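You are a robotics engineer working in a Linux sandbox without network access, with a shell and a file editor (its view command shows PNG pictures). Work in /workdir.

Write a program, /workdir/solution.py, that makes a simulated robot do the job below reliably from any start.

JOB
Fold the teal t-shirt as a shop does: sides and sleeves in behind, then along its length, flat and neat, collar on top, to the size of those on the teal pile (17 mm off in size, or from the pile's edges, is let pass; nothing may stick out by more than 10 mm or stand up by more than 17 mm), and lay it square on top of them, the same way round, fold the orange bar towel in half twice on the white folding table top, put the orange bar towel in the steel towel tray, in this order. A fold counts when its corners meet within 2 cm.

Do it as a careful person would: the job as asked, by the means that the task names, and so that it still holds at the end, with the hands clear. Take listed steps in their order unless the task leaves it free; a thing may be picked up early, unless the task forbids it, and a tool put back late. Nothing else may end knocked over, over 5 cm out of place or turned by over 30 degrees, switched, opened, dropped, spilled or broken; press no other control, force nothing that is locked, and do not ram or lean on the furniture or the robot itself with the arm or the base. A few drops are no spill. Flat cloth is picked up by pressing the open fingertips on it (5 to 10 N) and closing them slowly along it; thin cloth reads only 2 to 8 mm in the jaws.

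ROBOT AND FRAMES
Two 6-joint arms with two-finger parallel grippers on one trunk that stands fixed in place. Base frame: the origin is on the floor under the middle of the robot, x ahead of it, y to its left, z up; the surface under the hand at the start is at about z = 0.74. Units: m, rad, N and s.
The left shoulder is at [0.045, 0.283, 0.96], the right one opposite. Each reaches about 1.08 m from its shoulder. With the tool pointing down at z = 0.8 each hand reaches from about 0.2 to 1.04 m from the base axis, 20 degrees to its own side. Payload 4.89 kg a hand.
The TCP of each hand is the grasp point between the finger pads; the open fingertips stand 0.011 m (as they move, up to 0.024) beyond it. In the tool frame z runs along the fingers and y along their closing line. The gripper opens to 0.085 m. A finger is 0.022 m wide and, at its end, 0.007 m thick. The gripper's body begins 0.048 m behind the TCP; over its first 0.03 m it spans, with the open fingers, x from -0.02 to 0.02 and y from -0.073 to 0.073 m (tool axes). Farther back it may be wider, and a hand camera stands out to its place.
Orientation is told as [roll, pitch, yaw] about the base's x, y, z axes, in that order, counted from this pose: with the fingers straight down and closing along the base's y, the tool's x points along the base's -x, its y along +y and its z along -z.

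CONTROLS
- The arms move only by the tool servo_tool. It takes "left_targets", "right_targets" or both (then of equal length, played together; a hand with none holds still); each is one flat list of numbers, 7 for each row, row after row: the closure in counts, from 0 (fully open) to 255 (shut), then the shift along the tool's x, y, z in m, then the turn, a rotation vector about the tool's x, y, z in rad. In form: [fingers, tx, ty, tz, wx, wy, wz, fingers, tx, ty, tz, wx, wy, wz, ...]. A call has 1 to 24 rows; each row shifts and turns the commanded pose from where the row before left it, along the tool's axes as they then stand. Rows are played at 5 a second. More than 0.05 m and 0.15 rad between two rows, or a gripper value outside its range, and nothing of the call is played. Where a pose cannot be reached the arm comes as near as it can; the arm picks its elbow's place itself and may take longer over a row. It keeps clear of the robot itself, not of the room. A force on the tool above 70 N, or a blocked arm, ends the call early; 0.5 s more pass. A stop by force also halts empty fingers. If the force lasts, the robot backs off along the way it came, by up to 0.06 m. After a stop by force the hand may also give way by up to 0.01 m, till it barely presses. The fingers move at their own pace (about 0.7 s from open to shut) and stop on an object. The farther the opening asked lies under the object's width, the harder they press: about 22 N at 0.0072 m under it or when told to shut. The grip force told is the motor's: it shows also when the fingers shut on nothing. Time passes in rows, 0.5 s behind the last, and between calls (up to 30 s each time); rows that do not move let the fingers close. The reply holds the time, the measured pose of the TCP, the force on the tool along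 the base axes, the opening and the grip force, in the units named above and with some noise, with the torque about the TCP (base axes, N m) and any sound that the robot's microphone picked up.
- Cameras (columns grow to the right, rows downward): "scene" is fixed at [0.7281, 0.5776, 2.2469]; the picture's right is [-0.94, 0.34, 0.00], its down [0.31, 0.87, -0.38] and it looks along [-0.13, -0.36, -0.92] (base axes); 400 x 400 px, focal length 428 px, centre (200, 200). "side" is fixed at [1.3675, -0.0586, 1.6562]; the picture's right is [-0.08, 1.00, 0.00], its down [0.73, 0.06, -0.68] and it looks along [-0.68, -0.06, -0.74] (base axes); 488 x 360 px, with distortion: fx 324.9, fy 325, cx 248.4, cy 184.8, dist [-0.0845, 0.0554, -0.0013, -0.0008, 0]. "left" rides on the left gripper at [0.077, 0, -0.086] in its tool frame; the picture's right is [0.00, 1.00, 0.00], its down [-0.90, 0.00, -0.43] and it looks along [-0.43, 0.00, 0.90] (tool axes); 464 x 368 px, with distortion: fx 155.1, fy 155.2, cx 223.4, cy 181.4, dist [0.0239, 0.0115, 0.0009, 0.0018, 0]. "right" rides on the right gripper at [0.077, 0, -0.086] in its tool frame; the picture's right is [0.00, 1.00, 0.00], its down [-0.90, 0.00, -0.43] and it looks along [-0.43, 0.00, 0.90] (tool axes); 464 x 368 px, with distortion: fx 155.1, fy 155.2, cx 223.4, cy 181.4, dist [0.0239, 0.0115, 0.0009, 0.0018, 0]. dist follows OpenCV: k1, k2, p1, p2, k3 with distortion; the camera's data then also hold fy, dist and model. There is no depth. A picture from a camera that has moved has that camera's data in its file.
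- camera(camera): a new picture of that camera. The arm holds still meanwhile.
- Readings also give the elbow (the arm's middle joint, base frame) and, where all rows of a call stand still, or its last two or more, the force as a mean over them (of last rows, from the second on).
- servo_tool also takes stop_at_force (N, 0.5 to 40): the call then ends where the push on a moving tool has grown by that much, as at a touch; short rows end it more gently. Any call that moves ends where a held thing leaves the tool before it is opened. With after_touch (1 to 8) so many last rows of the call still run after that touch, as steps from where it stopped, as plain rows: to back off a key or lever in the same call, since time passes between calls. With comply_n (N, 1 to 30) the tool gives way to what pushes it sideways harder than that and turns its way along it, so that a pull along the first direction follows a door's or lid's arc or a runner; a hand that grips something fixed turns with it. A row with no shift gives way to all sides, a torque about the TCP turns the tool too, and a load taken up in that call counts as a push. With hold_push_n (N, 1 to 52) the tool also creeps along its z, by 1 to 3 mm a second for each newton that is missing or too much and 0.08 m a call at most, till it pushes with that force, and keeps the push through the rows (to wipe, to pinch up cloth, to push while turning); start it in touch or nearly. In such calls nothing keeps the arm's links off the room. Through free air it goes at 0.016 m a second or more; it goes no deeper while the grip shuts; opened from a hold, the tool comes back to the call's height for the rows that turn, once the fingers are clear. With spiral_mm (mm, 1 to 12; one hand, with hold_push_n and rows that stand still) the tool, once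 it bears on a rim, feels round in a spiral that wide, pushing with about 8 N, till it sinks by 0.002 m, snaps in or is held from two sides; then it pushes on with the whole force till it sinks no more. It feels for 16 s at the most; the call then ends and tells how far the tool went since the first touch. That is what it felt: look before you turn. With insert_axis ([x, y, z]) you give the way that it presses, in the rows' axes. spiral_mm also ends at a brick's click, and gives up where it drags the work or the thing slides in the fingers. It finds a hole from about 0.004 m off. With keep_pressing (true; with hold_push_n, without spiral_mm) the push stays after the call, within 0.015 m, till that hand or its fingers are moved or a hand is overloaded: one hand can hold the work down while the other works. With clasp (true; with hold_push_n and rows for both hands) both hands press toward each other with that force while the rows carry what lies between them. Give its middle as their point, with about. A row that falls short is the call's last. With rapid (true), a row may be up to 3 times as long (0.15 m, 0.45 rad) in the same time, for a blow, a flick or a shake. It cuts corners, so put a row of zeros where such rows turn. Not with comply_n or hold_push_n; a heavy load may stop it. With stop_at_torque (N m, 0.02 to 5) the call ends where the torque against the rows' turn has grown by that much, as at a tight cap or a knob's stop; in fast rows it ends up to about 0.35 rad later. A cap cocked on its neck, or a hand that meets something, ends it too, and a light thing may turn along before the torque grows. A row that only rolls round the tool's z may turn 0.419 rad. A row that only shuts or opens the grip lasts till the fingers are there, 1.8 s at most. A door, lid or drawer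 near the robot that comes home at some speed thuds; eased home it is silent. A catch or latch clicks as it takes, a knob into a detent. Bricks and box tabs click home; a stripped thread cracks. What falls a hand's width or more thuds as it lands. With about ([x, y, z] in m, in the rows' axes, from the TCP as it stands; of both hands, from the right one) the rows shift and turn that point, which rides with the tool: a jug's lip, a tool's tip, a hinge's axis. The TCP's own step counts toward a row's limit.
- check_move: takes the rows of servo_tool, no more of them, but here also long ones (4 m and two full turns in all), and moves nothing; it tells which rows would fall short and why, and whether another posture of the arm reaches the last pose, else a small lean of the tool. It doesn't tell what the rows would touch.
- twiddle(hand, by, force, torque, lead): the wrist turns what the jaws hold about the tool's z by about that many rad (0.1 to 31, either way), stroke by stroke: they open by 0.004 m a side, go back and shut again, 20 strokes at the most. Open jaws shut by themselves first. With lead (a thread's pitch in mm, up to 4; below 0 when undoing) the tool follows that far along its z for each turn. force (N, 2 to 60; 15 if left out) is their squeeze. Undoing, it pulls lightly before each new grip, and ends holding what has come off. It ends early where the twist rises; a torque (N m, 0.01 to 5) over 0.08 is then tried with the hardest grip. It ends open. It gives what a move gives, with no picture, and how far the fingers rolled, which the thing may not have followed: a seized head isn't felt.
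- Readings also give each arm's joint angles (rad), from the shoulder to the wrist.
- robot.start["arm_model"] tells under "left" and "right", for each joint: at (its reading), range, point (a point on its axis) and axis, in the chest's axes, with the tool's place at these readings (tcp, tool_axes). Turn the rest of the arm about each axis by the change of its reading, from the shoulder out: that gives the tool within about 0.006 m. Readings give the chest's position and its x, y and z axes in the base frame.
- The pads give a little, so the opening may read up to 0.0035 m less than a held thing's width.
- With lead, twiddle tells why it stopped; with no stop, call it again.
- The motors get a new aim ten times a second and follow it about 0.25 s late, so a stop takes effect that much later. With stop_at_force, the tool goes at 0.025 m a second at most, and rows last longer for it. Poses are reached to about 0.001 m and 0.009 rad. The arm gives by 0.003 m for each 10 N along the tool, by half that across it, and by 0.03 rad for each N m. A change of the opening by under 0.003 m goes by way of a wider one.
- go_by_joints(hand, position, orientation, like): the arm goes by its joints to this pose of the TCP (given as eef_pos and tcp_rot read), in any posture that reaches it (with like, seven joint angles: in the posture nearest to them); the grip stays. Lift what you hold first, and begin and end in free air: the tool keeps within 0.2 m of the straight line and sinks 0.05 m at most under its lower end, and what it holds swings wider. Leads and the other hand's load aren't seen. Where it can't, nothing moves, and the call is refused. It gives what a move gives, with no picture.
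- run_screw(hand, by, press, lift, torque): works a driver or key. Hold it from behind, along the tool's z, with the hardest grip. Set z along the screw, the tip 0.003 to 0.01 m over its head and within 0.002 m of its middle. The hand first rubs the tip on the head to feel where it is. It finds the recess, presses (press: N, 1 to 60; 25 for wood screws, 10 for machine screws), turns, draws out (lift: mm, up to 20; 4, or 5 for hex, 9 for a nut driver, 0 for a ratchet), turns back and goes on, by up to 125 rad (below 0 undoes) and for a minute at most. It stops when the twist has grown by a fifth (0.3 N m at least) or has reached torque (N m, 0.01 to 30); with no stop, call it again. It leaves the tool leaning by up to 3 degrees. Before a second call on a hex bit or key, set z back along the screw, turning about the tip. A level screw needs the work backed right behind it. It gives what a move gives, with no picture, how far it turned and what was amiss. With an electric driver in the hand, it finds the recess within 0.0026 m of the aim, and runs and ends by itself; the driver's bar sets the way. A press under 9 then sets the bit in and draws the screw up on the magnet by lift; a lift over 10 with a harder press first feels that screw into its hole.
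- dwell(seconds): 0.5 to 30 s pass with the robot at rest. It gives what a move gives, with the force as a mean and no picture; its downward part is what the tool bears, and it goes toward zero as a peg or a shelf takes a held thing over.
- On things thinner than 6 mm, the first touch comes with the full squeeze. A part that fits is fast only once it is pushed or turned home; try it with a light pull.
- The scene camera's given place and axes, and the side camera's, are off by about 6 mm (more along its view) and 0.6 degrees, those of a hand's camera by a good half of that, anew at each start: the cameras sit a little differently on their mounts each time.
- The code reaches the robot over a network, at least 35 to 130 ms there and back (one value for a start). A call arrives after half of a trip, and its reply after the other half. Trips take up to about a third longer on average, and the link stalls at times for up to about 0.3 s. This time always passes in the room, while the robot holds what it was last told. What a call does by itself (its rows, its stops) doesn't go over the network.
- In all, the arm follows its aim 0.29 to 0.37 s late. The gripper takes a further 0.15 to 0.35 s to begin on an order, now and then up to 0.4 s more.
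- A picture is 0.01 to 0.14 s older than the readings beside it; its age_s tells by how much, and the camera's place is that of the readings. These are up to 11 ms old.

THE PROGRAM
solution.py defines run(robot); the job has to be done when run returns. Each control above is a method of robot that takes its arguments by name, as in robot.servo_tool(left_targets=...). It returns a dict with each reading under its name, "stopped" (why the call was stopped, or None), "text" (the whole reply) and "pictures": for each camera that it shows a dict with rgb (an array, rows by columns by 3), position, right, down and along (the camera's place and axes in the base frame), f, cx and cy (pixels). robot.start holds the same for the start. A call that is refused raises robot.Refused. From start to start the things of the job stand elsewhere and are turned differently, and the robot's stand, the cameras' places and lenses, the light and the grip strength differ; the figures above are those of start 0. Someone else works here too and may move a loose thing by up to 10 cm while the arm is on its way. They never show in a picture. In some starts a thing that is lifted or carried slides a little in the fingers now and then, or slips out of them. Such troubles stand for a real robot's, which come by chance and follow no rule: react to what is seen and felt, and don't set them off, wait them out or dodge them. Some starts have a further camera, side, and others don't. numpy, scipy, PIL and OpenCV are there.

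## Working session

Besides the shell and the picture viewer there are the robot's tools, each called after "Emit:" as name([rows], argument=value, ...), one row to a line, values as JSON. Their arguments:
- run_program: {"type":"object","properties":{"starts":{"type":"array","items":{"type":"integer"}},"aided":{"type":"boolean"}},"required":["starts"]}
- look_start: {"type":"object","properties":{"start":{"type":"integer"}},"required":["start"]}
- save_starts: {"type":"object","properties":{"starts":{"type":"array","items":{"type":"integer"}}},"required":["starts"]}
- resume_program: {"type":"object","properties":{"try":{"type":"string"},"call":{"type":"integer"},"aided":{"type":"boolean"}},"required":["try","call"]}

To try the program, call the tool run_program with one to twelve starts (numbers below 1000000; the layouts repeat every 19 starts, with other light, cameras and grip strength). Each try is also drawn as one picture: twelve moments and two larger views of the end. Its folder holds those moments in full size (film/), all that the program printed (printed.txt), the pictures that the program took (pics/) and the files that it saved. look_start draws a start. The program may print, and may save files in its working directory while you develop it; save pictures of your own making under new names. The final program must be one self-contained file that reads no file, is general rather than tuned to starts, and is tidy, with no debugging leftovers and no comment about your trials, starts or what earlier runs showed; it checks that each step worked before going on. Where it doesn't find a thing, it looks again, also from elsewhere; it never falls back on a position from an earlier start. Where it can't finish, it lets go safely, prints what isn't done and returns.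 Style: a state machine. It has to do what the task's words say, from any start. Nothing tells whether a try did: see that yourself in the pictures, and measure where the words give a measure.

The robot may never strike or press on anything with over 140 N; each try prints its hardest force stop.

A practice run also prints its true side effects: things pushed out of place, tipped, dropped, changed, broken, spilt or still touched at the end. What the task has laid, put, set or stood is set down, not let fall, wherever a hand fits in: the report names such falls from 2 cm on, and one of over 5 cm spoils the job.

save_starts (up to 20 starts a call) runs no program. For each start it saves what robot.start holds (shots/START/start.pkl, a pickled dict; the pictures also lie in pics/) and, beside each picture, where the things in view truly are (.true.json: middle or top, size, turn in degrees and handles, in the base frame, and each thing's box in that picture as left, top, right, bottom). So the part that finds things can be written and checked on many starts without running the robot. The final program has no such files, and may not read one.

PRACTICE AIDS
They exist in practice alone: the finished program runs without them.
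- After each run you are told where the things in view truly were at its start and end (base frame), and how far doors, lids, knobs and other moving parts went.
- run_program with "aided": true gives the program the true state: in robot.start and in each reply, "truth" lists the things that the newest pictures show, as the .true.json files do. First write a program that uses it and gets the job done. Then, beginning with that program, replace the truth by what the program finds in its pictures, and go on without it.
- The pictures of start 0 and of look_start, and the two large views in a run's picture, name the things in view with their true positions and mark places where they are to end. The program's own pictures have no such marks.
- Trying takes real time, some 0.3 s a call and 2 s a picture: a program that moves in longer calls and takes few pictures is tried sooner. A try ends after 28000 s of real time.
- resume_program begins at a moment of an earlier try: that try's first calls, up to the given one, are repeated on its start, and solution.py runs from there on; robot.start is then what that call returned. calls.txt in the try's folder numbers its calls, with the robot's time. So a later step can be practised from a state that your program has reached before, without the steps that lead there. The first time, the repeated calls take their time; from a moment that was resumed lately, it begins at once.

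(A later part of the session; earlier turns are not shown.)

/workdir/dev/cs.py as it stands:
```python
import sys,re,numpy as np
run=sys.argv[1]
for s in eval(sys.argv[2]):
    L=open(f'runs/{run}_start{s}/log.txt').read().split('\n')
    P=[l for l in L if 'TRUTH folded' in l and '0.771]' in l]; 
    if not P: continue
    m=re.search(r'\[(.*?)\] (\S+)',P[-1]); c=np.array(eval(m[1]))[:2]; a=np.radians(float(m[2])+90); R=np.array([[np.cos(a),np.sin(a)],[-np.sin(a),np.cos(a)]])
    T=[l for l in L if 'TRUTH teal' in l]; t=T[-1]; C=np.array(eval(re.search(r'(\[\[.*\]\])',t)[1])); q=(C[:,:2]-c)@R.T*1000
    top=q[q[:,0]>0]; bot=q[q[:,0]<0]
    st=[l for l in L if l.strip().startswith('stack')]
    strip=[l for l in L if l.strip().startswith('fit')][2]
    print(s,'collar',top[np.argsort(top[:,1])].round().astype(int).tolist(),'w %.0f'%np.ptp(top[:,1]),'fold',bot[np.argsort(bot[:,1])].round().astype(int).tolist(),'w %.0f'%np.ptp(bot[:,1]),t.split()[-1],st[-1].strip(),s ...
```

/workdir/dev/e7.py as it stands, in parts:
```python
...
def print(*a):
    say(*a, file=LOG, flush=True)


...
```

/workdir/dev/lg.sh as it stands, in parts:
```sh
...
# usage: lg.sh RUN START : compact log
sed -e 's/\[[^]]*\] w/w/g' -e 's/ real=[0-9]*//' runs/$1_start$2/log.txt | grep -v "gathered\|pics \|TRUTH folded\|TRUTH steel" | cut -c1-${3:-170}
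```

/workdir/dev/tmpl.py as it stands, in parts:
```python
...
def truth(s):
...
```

Emit:
run_program(starts=[21,26,28,51,29,31,38,15,33,37,41,11], aided=true)

```text
start 21: the program ran to its end; ended at 412 s after 162 calls; force stops 0; side effects: none; picture: runs/016_start21/film.png
truly, at the start (base frame, m): teal t-shirt middle [0.739, -0.05, 0.742]; orange bar towel middle [0.785, -0.514, 0.741]; white folding table top top [0.67, -0.05, 0.74], turned 90.0 degrees; towel tray top [0.543, 0.374, 0.744], turned 8.0 degrees; steel towel tray middle [0.543, 0.374, 0.75], turned 8.0 degrees; folded teal t-shirt middle [0.834, 0.295, 0.771], turned 94.0 degrees; folded teal t-shirt middle [0.832, 0.301, 0.75], turned 92.0 degrees
truly, at the end (base frame, m): teal t-shirt middle [0.849, 0.297, 0.793]; orange bar towel middle [0.547, 0.368, 0.748]; white folding table top top [0.67, -0.05, 0.74], turned 90.0 degrees; towel tray top [0.543, 0.374, 0.744], turned 8.0 degrees; steel towel tray middle [0.543, 0.374, 0.75], turned 8.0 degrees
Done.

start 26: the program ran to its end; ended at 374 s after 150 calls; force stops 0; side effects: none; picture: runs/016_start26/film.png
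truly, at the start (base frame, m): teal t-shirt middle [0.661, -0.05, 0.742]; orange bar towel middle [0.634, 0.403, 0.741]; white folding table top top [0.73, -0.05, 0.74], turned -90.0 degrees; towel tray top [0.846, -0.523, 0.744], turned 116.0 degrees; folded teal t-shirt middle [0.549, -0.399, 0.771], turned -81.0 degrees; folded teal t-shirt middle [0.551, -0.402, 0.75], turned -84.0 degrees
truly, at the end (base frame, m): teal t-shirt middle [0.537, -0.401, 0.793]; orange bar towel middle [0.854, -0.516, 0.748]; white folding table top top [0.73, -0.05, 0.74], turned -90.0 degrees; towel tray top [0.846, -0.523, 0.744], turned 116.0 degrees; folded teal t-shirt middle [0.549, -0.399, 0.771], turned -81.0 degrees; folded teal t-shirt middle [0.551, -0.402, 0.75], turned -84.0 degrees
Done.

start 28: the program ran to its end; ended at 391 s after 155 calls; force stops 0; side effects: none; picture: runs/016_start28/film.png
truly, at the start (base frame, m): teal t-shirt middle [0.689, 0.099, 0.742]; orange bar towel middle [0.746, -0.328, 0.741]; white folding table top top [0.62, 0.1, 0.74], turned 90.0 degrees; towel tray top [0.491, 0.531, 0.744], turned -64.0 degrees; folded teal t-shirt middle [0.779, 0.421, 0.771], turned 92.0 degrees
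truly, at the end (base frame, m): teal t-shirt middle [0.782, 0.422, 0.793]; orange bar towel middle [0.487, 0.525, 0.748]; white folding table top top [0.62, 0.1, 0.74], turned 90.0 degrees; towel tray top [0.491, 0.531, 0.744], turned -64.0 degrees; steel towel tray middle [0.491, 0.531, 0.75], turned -64.0 degrees; folded teal t-shirt middle [0.779, 0.421, 0.771], turned 92.0 degrees; folded teal t-shirt middle [0.779, 0.428, 0.75], turned 90.0 degrees
Done.

start 51: the program ran to its end; ended at 419 s after 161 calls; force stops 0; side effects: none; picture: runs/016_start51/film.png
truly, at the start (base frame, m): teal t-shirt middle [0.689, 0.099, 0.742]; orange bar towel middle [0.769, -0.373, 0.741]; white folding table top top [0.62, 0.1, 0.74], turned 90.0 degrees; towel tray top [0.503, 0.538, 0.744], turned 88.0 degrees
truly, at the end (base frame, m): teal t-shirt middle [0.762, 0.496, 0.793]; orange bar towel middle [0.506, 0.537, 0.748]; white folding table top top [0.62, 0.1, 0.74], turned 90.0 degrees; towel tray top [0.503, 0.538, 0.744], turned 88.0 degrees; steel towel tray middle [0.503, 0.538, 0.75], turned 88.0 degrees; folded teal t-shirt middle [0.76, 0.492, 0.771], turned 90.0 degrees; folded teal t-shirt middle [0.761, 0.501, 0.75], turned 87.0 degrees
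Done.

start 29: the program ran to its end; ended at 389 s after 151 calls; force stops 0; side effects: none; picture: runs/016_start29/film.png
truly, at the start (base frame, m): teal t-shirt middle [0.661, -0.05, 0.742]; orange bar towel middle [0.637, 0.411, 0.741]; white folding table top top [0.73, -0.05, 0.74], turned -90.0 degrees; towel tray top [0.906, -0.454, 0.744], turned 64.0 degrees; folded teal t-shirt middle [0.565, -0.38, 0.771], turned -75.0 degrees; folded teal t-shirt middle [0.567, -0.383, 0.75], turned -77.0 degrees
truly, at the end (base frame, m): teal t-shirt middle [0.553, -0.384, 0.793]; orange bar towel middle [0.904, -0.455, 0.749]; white folding table top top [0.73, -0.05, 0.74], turned -90.0 degrees; towel tray top [0.906, -0.454, 0.744], turned 64.0 degrees; folded teal t-shirt middle [0.565, -0.38, 0.771], turned -75.0 degrees; folded teal t-shirt middle [0.567, -0.383, 0.75], turned -77.0 degrees
Done.

start 31: the program ran to its end; ended at 369 s after 154 calls; force stops 0; side effects: none; picture: runs/016_start31/film.png
truly, at the start (base frame, m): teal t-shirt middle [0.639, 0.049, 0.742]; orange bar towel middle [0.683, -0.429, 0.741]; white folding table top top [0.57, 0.05, 0.74], turned 90.0 degrees; towel tray top [0.419, 0.468, 0.744], turned 23.0 degrees; folded teal t-shirt middle [0.732, 0.397, 0.771], turned 88.0 degrees; folded teal t-shirt middle [0.733, 0.407, 0.75], turned 86.0 degrees; steel towel tray middle [0.419, 0.468, 0.75], turned 23.0 degrees
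truly, at the end (base frame, m): teal t-shirt middle [0.742, 0.398, 0.793]; orange bar towel middle [0.418, 0.462, 0.75]; white folding table top top [0.57, 0.05, 0.74], turned 90.0 degrees; towel tray top [0.419, 0.468, 0.744], turned 23.0 degrees; steel towel tray middle [0.419, 0.468, 0.75], turned 23.0 degrees; folded teal t-shirt middle [0.732, 0.397, 0.771], turned 88.0 degrees; folded teal t-shirt middle [0.733, 0.407, 0.75], turned 86.0 degrees
Done.

start 38: the program ran to its end; ended at 402 s after 160 calls; force stops 0; side effects: none; picture: runs/016_start38/film.png
truly, at the start (base frame, m): teal t-shirt middle [0.689, 0.05, 0.742]; orange bar towel middle [0.774, -0.39, 0.741]; white folding table top top [0.62, 0.05, 0.74], turned 90.0 degrees; towel tray top [0.432, 0.435, 0.744], turned -90.0 degrees; folded teal t-shirt middle [0.74, 0.412, 0.771], turned 119.0 degrees; folded teal t-shirt middle [0.738, 0.423, 0.75], turned 116.0 degrees
truly, at the end (base frame, m): teal t-shirt middle [0.754, 0.42, 0.793]; orange bar towel middle [0.432, 0.429, 0.748]; white folding table top top [0.62, 0.05, 0.74], turned 90.0 degrees; towel tray top [0.432, 0.435, 0.744], turned -90.0 degrees; steel towel tray middle [0.432, 0.435, 0.75], turned -90.0 degrees; folded teal t-shirt middle [0.74, 0.412, 0.771], turned 119.0 degrees; folded teal t-shirt middle [0.738, 0.423, 0.75], turned 116.0 degrees
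Done.

start 15: the program ran to its end; ended at 407 s after 160 calls; force stops 0; side effects: none; picture: runs/016_start15/film.png
truly, at the start (base frame, m): teal t-shirt middle [0.689, -0.001, 0.742]; orange bar towel middle [0.736, -0.471, 0.741]; white folding table top top [0.62, 0.0, 0.74], turned 90.0 degrees; towel tray top [0.555, 0.437, 0.744], turned -81.0 degrees; steel towel tray middle [0.555, 0.437, 0.75], turned -81.0 degrees; folded teal t-shirt middle [0.817, 0.343, 0.771], turned 89.0 degrees
truly, at the end (base frame, m): teal t-shirt middle [0.831, 0.346, 0.793]; orange bar towel middle [0.552, 0.436, 0.748]; white folding table top top [0.62, 0.0, 0.74], turned 90.0 degrees; towel tray top [0.555, 0.437, 0.744], turned -81.0 degrees; steel towel tray middle [0.555, 0.437, 0.75], turned -81.0 degrees
Done.

start 33: the program ran to its end; ended at 397 s after 155 calls; force stops 0; side effects: none; picture: runs/016_start33/film.png
truly, at the start (base frame, m): teal t-shirt middle [0.739, -0.001, 0.742]; orange bar towel middle [0.775, -0.437, 0.741]; white folding table top top [0.67, 0.0, 0.74], turned 90.0 degrees; towel tray top [0.553, 0.425, 0.744], turned 3.0 degrees
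truly, at the end (base frame, m): teal t-shirt middle [0.884, 0.304, 0.794]; orange bar towel middle [0.555, 0.419, 0.748]; white folding table top top [0.67, 0.0, 0.74], turned 90.0 degrees; towel tray top [0.553, 0.425, 0.744], turned 3.0 degrees; steel towel tray middle [0.553, 0.425, 0.75], turned 3.0 degrees
Done.

start 37: the program ran to its end; ended at 385 s after 157 calls; force stops 0; side effects: none; picture: runs/016_start37/film.png
truly, at the start (base frame, m): teal t-shirt middle [0.639, 0.049, 0.742]; orange bar towel middle [0.681, -0.423, 0.741]; white folding table top top [0.57, 0.05, 0.74], turned 90.0 degrees; towel tray top [0.425, 0.44, 0.744], turned 177.0 degrees; folded teal t-shirt middle [0.729, 0.379, 0.771], turned 109.0 degrees; folded teal t-shirt middle [0.726, 0.385, 0.75], turned 107.0 degrees; steel towel tray middle [0.425, 0.44, 0.75], turned 177.0 degrees
truly, at the end (base frame, m): teal t-shirt middle [0.743, 0.388, 0.793]; orange bar towel middle [0.425, 0.433, 0.748]; white folding table top top [0.57, 0.05, 0.74], turned 90.0 degrees; towel tray top [0.425, 0.44, 0.744], turned 177.0 degrees; steel towel tray middle [0.425, 0.44, 0.75], turned 177.0 degrees; folded teal t-shirt middle [0.729, 0.379, 0.771], turned 109.0 degrees; folded teal t-shirt middle [0.726, 0.385, 0.75], turned 107.0 degrees
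Done.

start 41: the program ran to its end; ended at 393 s after 156 calls; force stops 0; side effects: none; picture: runs/016_start41/film.png
truly, at the start (base frame, m): teal t-shirt middle [0.689, 0.0, 0.742]; orange bar towel middle [0.756, -0.452, 0.741]; white folding table top top [0.62, 0.0, 0.74], turned 90.0 degrees; towel tray top [0.515, 0.42, 0.744], turned 166.0 degrees; steel towel tray middle [0.515, 0.42, 0.75], turned 166.0 degrees
truly, at the end (base frame, m): teal t-shirt middle [0.828, 0.382, 0.793]; orange bar towel middle [0.519, 0.416, 0.748]; white folding table top top [0.62, 0.0, 0.74], turned 90.0 degrees; towel tray top [0.515, 0.42, 0.744], turned 166.0 degrees; steel towel tray middle [0.515, 0.42, 0.75], turned 166.0 degrees
Done.

start 11: the program ran to its end; ended at 384 s after 155 calls; force stops 0; side effects: none; picture: runs/016_start11/film.png
truly, at the start (base frame, m): teal t-shirt middle [0.689, -0.05, 0.742]; orange bar towel middle [0.759, -0.492, 0.741]; white folding table top top [0.62, -0.05, 0.74], turned 90.0 degrees; towel tray top [0.499, 0.361, 0.744], turned -139.0 degrees; folded teal t-shirt middle [0.801, 0.272, 0.771], turned 87.0 degrees; steel towel tray middle [0.499, 0.361, 0.75], turned -139.0 degrees
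truly, at the end (base frame, m): teal t-shirt middle [0.817, 0.268, 0.793]; orange bar towel middle [0.5, 0.358, 0.749]; white folding table top top [0.62, -0.05, 0.74], turned 90.0 degrees; towel tray top [0.499, 0.361, 0.744], turned -139.0 degrees; steel towel tray middle [0.499, 0.361, 0.75], turned -139.0 degrees
Done.
```

```bash
cd /workdir; S="[21,26,28,51,29,31,38,15,33,37,41,11]"; python - <<'E'
import json,glob,re,os
# complete the truth of layouts whose pile is not in the start pictures
import sys; sys.path.insert(0,'dev')
from tmpl import truth
print([l for l in range(19) if 'folded teal t-shirt' not in truth(l)])
E
python dev/sk.py 016 "$S"; python dev/cs.py 016 "$S"; python dev/vw.py 016 "$S" INSPECT_STACK:-1:0:0.0008 4
```

```text
[]
016   21 L 2 print x  9.1 y -2.0 cw  1.6 | collar  -88   98 w 185 c   5| fold  -88   85 w 172 c  -1| len -122  121  243 0.03 0.00 0.814 {}
016   26 L 7 print x  2.9 y -8.8 cw -1.0 | collar  -90   97 w 187 c   4| fold  -88   83 w 171 c  -3| len -117  110  227 0.00 0.00 0.81 {}
016   28 L 9 print x 10.3 y  2.6 cw  5.1 | collar  -91  109 w 200 c   9| fold  -84   82 w 165 c  -1| len -116  124  240 0.08 0.01 0.814 {}
016   51 L13 print x  8.9 y -5.4 cw  3.5 | collar  -84  106 w 190 c  11| fold  -84   86 w 170 c   1| len -114  123  237 0.08 0.05 0.812 {}
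016   29 L10 print x  7.8 y-10.3 cw -1.4 | collar  -90  100 w 190 c   5| fold  -84   81 w 166 c  -1| len -117  113  230 0.00 0.00 0.812 {'SECOND_GRIPS': (0.04, 0.403)}
016   31 L12 print x  2.1 y  1.3 cw -2.2 | collar  -90  103 w 193 c   7| fold  -87   80 w 167 c  -3| len -116  121  236 0.01 0.00 0.815 {'SECOND_GRIPS': (0.04, 0.403)}
016   38 L 0 print x  7.9 y -9.3 cw  1.4 | collar  -94  101 w 195 c   4| fold  -83   81 w 164 c  -1| len -124  116  240 0.08 0.00 0.813 {'SECOND_GRIPS': (0.04, 0.403)}
016   15 L15 print x  9.4 y -9.6 cw  7.1 | collar  -85  104 w 188 c  10| fold  -86   80 w 166 c  -3| len -122  115  237 0.05 0.00 0.812 {'SECOND_GRIPS': (0.04, 0.403)}
016   33 L14 print x 10.6 y  0.6 cw -0.4 | collar  -84  106 w 190 c  11| fold  -80   90 w 169 c   5| len -119  119  238 0.07 0.00 0.814 {'SECOND_END': 0.009}
016   37 L18 print x 11.2 y-10.7 cw  2.5 | collar  -86  104 w 190 c   9| fold  -83   90 w 172 c   3| len -123  116  239 0.03 0.00 0.811 {'SECOND_END': 0.009}
016   41 L 3 print x 10.0 y -4.8 cw  4.1 | collar  -93  105 w 198 c   6| fold  -89   85 w 174 c  -2| len -121  122  243 0.08 0.01 0.812 {'SECOND_END': 0.009}
016   11 L11 print x  3.2 y -9.8 cw -4.1 | collar  -93   87 w 180 c  -3| fold  -85   86 w 171 c   0| len -120  117  236 0.00 0.00 0.811 {'SECOND_END': 0.009}
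21 collar [[108, -95], [103, 76]] w 171 fold [[-115, -72], [-115, 73]] w 145 0.814 stack [-0.12  -0.098] [0.123 0.09 ]  [-0.002 -0.084] [0.446 0.085]
26 collar [[95, -101], [98, 89]] w 190 fold [[-111, -80], [-106, 89]] w 168 0.81 stack [-0.115 -0.097] [0.111 0.091]  [-0.002 -0.085] [0.446 0.086]
28 collar [[100, -110], [118, 78]] w 188 fold [[-113, -75], [-99, 81]] w 156 0.814 stack [-0.114 -0.11 ] [0.127 0.091]  [-0.    -0.087] [0.445 0.088]
51 collar [[91, -113], [111, 71]] w 184 fold [[-110, -74], [-93, 80]] w 154 0.812 stack [-0.111 -0.106] [0.124 0.086]  [-0.003 -0.086] [0.448 0.087]
29 collar [[95, -104], [96, 84]] w 188 fold [[-112, -81], [-116, 82]] w 163 0.812 stack [-0.116 -0.102] [0.114 0.089]  [-0.004 -0.086] [0.45 0.09]
31 collar [[105, -97], [104, 90]] w 187 fold [[-104, -74], [-101, 83]] w 156 0.815 stack [-0.115 -0.106] [0.121 0.089]  [-0.005 -0.086] [0.451 0.088]
38 collar [[95, -96], [94, 92]] w 188 fold [[-115, -72], [-119, 74]] w 146 0.813 stack [-0.122 -0.103] [0.119 0.094]  [ 0.001 -0.087] [0.441 0.086]
15 collar [[85, -109], [105, 68]] w 176 fold [[-117, -74], [-109, 88]] w 162 0.812 stack [-0.12  -0.104] [0.117 0.086]  [-0.002 -0.083] [0.444 0.084]
33 collar [[104, -103], [108, 69]] w 172 fold [[-110, -84], [-112, 74]] w 158 0.814 stack [-0.117 -0.105] [0.121 0.087]  [-0.003 -0.092] [0.447 0.088]
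37 collar [[93, -107], [103, 74]] w 181 fold [[-106, -85], [-118, 74]] w 159 0.811 stack [-0.121 -0.104] [0.117 0.088]  [-0.004 -0.089] [0.447 0.09 ]
41 collar [[95, -108], [110, 71]] w 179 fold [[-110, -79], [-110, 87]] w 166 0.812 stack [-0.118 -0.106] [0.124 0.093]  [-0.003 -0.092] [0.448 0.09 ]
11 collar [[102, -85], [90, 93]] w 178 fold [[-107, -85], [-114, 82]] w 167 0.811 stack [-0.117 -0.088] [0.118 0.093]  [-0.003 -0.091] [0.453 0.09 ]
```

View /workdir/dev/o.png

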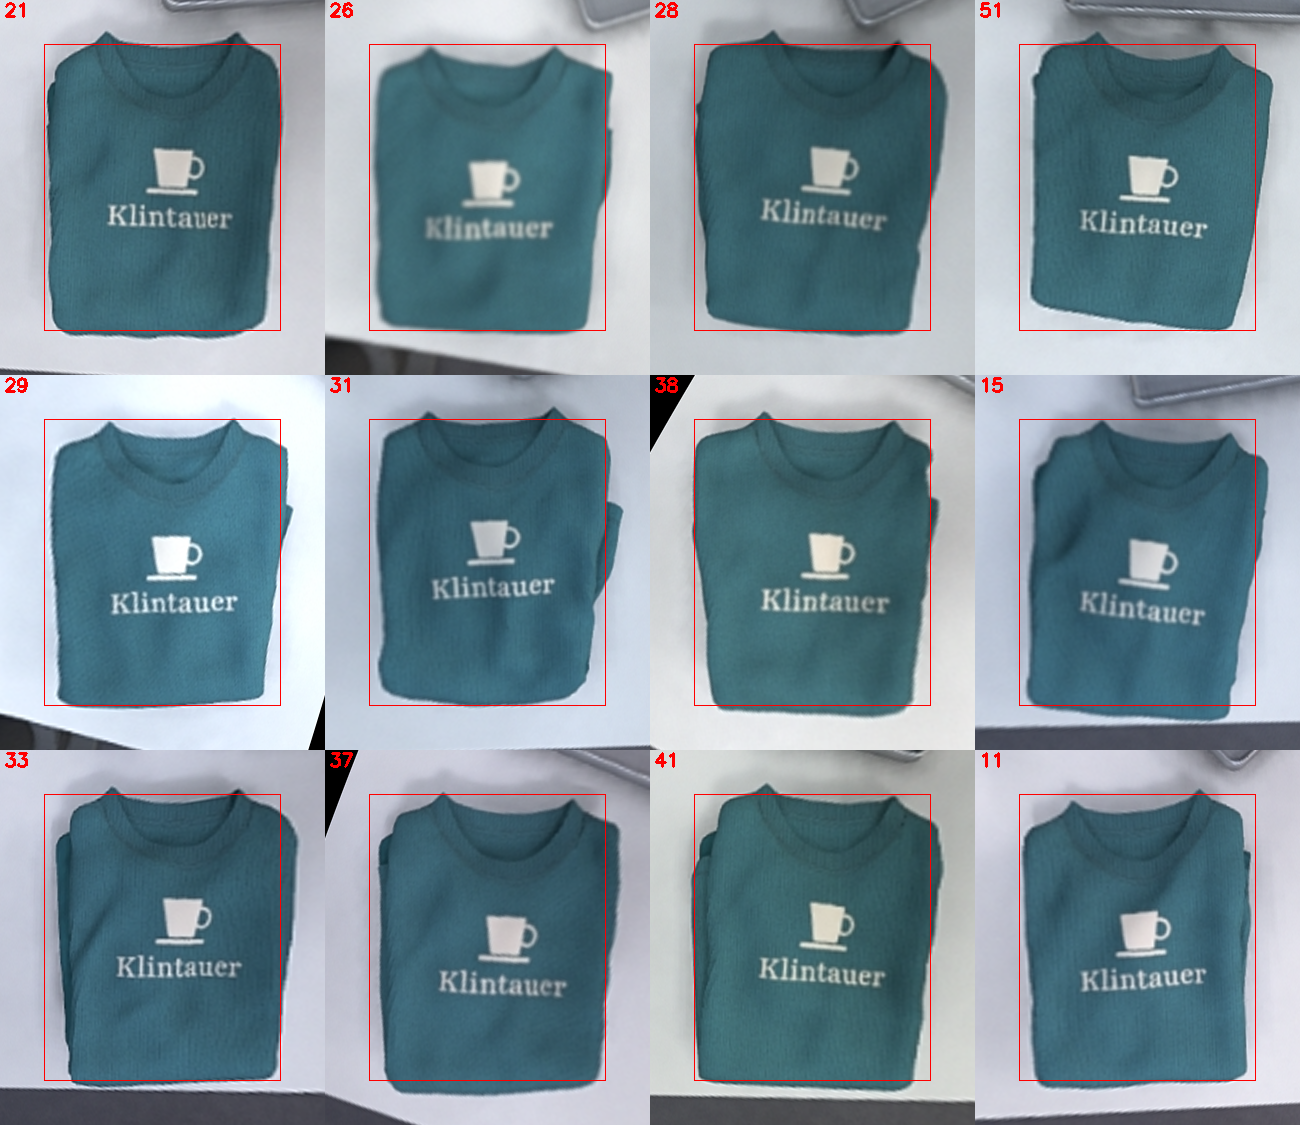

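```bash
cd /workdir; S="[21,26,28,51,29,31,38,15,33,37,41,11]"; tail -qn1 runs/016_start*/log.txt; grep -h "TROUBLE\|CUT" runs/016_start*/log.txt | cut -c1-150; python dev/vw.py 016 "$S" FOLD_TOWEL_TWICE:-1:0:0.001,INSPECT_TRAY:-1:0:0.0013 6; for s in 33 41 31; do sed -n '/^LAY_SHIRT/,/^INSPECT_STACK/p' runs/016_start$s/log.txt | cut -c1-190; done
```

```text
END {} t=384.2 real=2737
END {} t=406.9 real=3030
END {} t=411.5 real=3057
END {} t=373.5 real=2634
END {} t=391.4 real=3065
END {} t=388.6 real=2751
END {} t=368.9 real=2825
END {} t=397.4 real=3024
END {} t=384.5 real=2918
END {} t=402.4 real=2916
END {} t=392.9 real=2761
END {} t=418.5 real=3140
LAY_SHIRT t=160.0
   slope early 0.07 short 0.00
   carried t=164.2 real=1886  | l [0.731, 0.339, 1.031, -1.552, 0.002, 0.012] w6.6 f15 Fz0.0 | r [0.729, 0.241, 1.029, 1.591, -0.232, -0.243] w7.1 f18 Fz-1.3
   overpics [0.8708 0.297 ] -179.4 18
   carried t=167.2 real=1969  | l [0.886, 0.343, 0.872, -1.552, -0.0, 0.002] w6.6 f14 Fz-0.2 | r [0.885, 0.242, 0.871, 1.588, -0.524, -0.45] w6.5 f18 Fz-1.0
   carried t=174.5 real=2136  | l [0.956, 0.344, 0.815, -1.552, -0.0, 0.002] w6.6 f14 Fz-0.1
INSPECT_STACK t=177.7
LAY_SHIRT t=140.7
   slope early 0.08 short 0.01
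   carried t=146.4 real=1428  | l [0.664, 0.419, 1.029, -1.56, 0.0, -0.002] w6.5 f23 Fz-0.6 | r [0.668, 0.321, 1.032, 1.575, -0.246, -0.301] w6.8 f17 Fz-0.8
   overpics [0.8164 0.3831] -179.8 18
   carried t=150.2 real=1518  | l [0.809, 0.42, 0.881, -1.56, 0.0, -0.002] w6.5 f23 Fz-0.1 | r [0.814, 0.323, 0.883, 1.576, -0.471, -0.492] w6.8 f16 Fz-0.4
   carried t=157.5 real=1696  | l [0.899, 0.426, 0.815, -1.56, 0.002, -0.002] w6.5 f23 Fz0.4
INSPECT_STACK t=160.5
LAY_SHIRT t=137.3
   slope early 0.01 short 0.00
   carried t=141.3 real=1520  | l [0.589, 0.443, 1.033, -1.597, 0.002, 0.014] w6.5 f18 Fz0.3 | r [0.585, 0.347, 1.03, 1.544, -0.162, -0.241] w6.6 f17 Fz-0.7
   overpics [0.7204 0.4014] 178.4 18
   carried t=144.9 real=1651  | l [0.804, 0.437, 0.818, -1.597, 0.001, -0.0] w6.5 f18 Fz0.4 | r [0.8, 0.342, 0.819, 1.543, -0.46, -0.52] w6.6 f18 Fz0.3
   carried t=150.9 real=1803  | l [0.813, 0.436, 0.815, -1.597, -0.0, -0.002] w6.5 f18 Fz0.3
INSPECT_STACK t=154.0
```

View /workdir/dev/o.png

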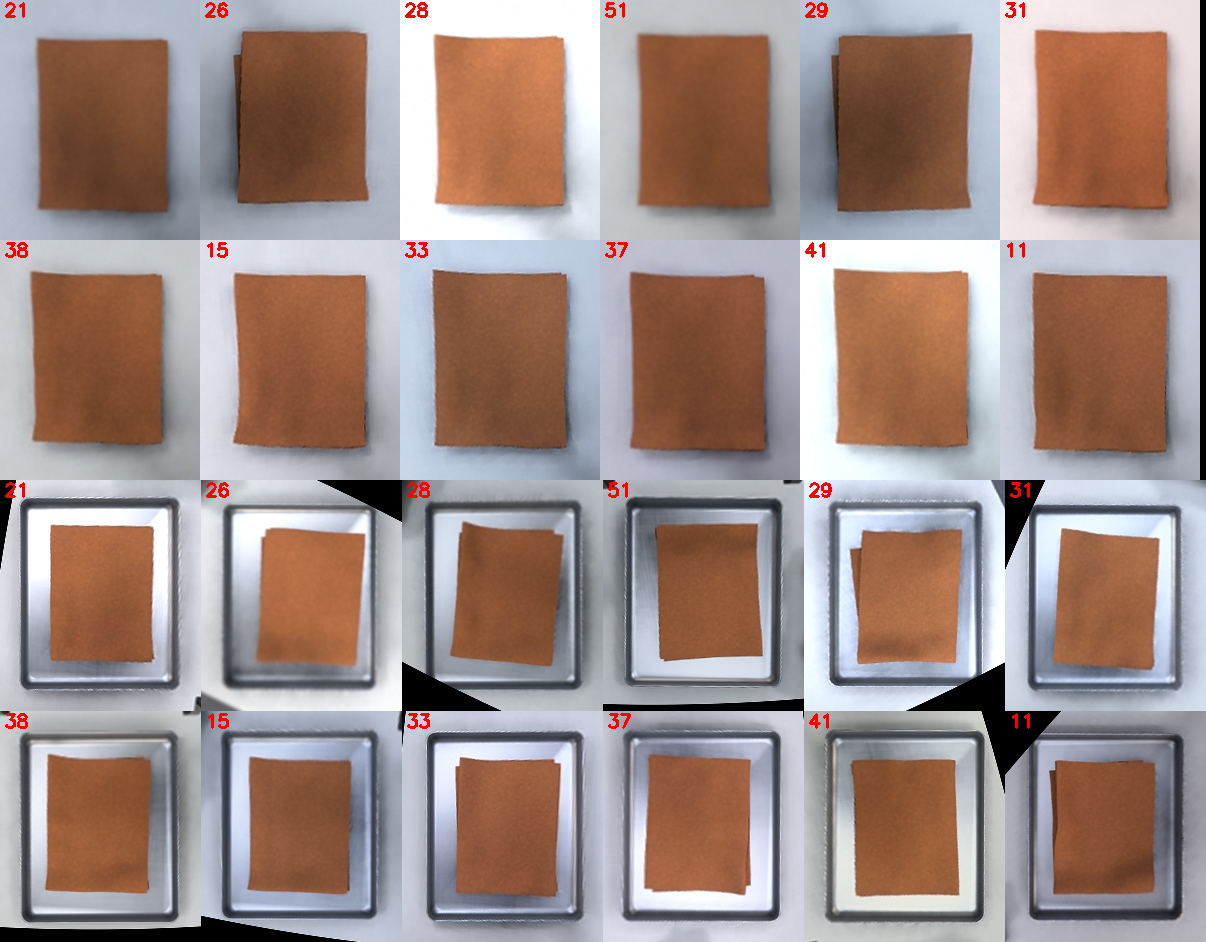

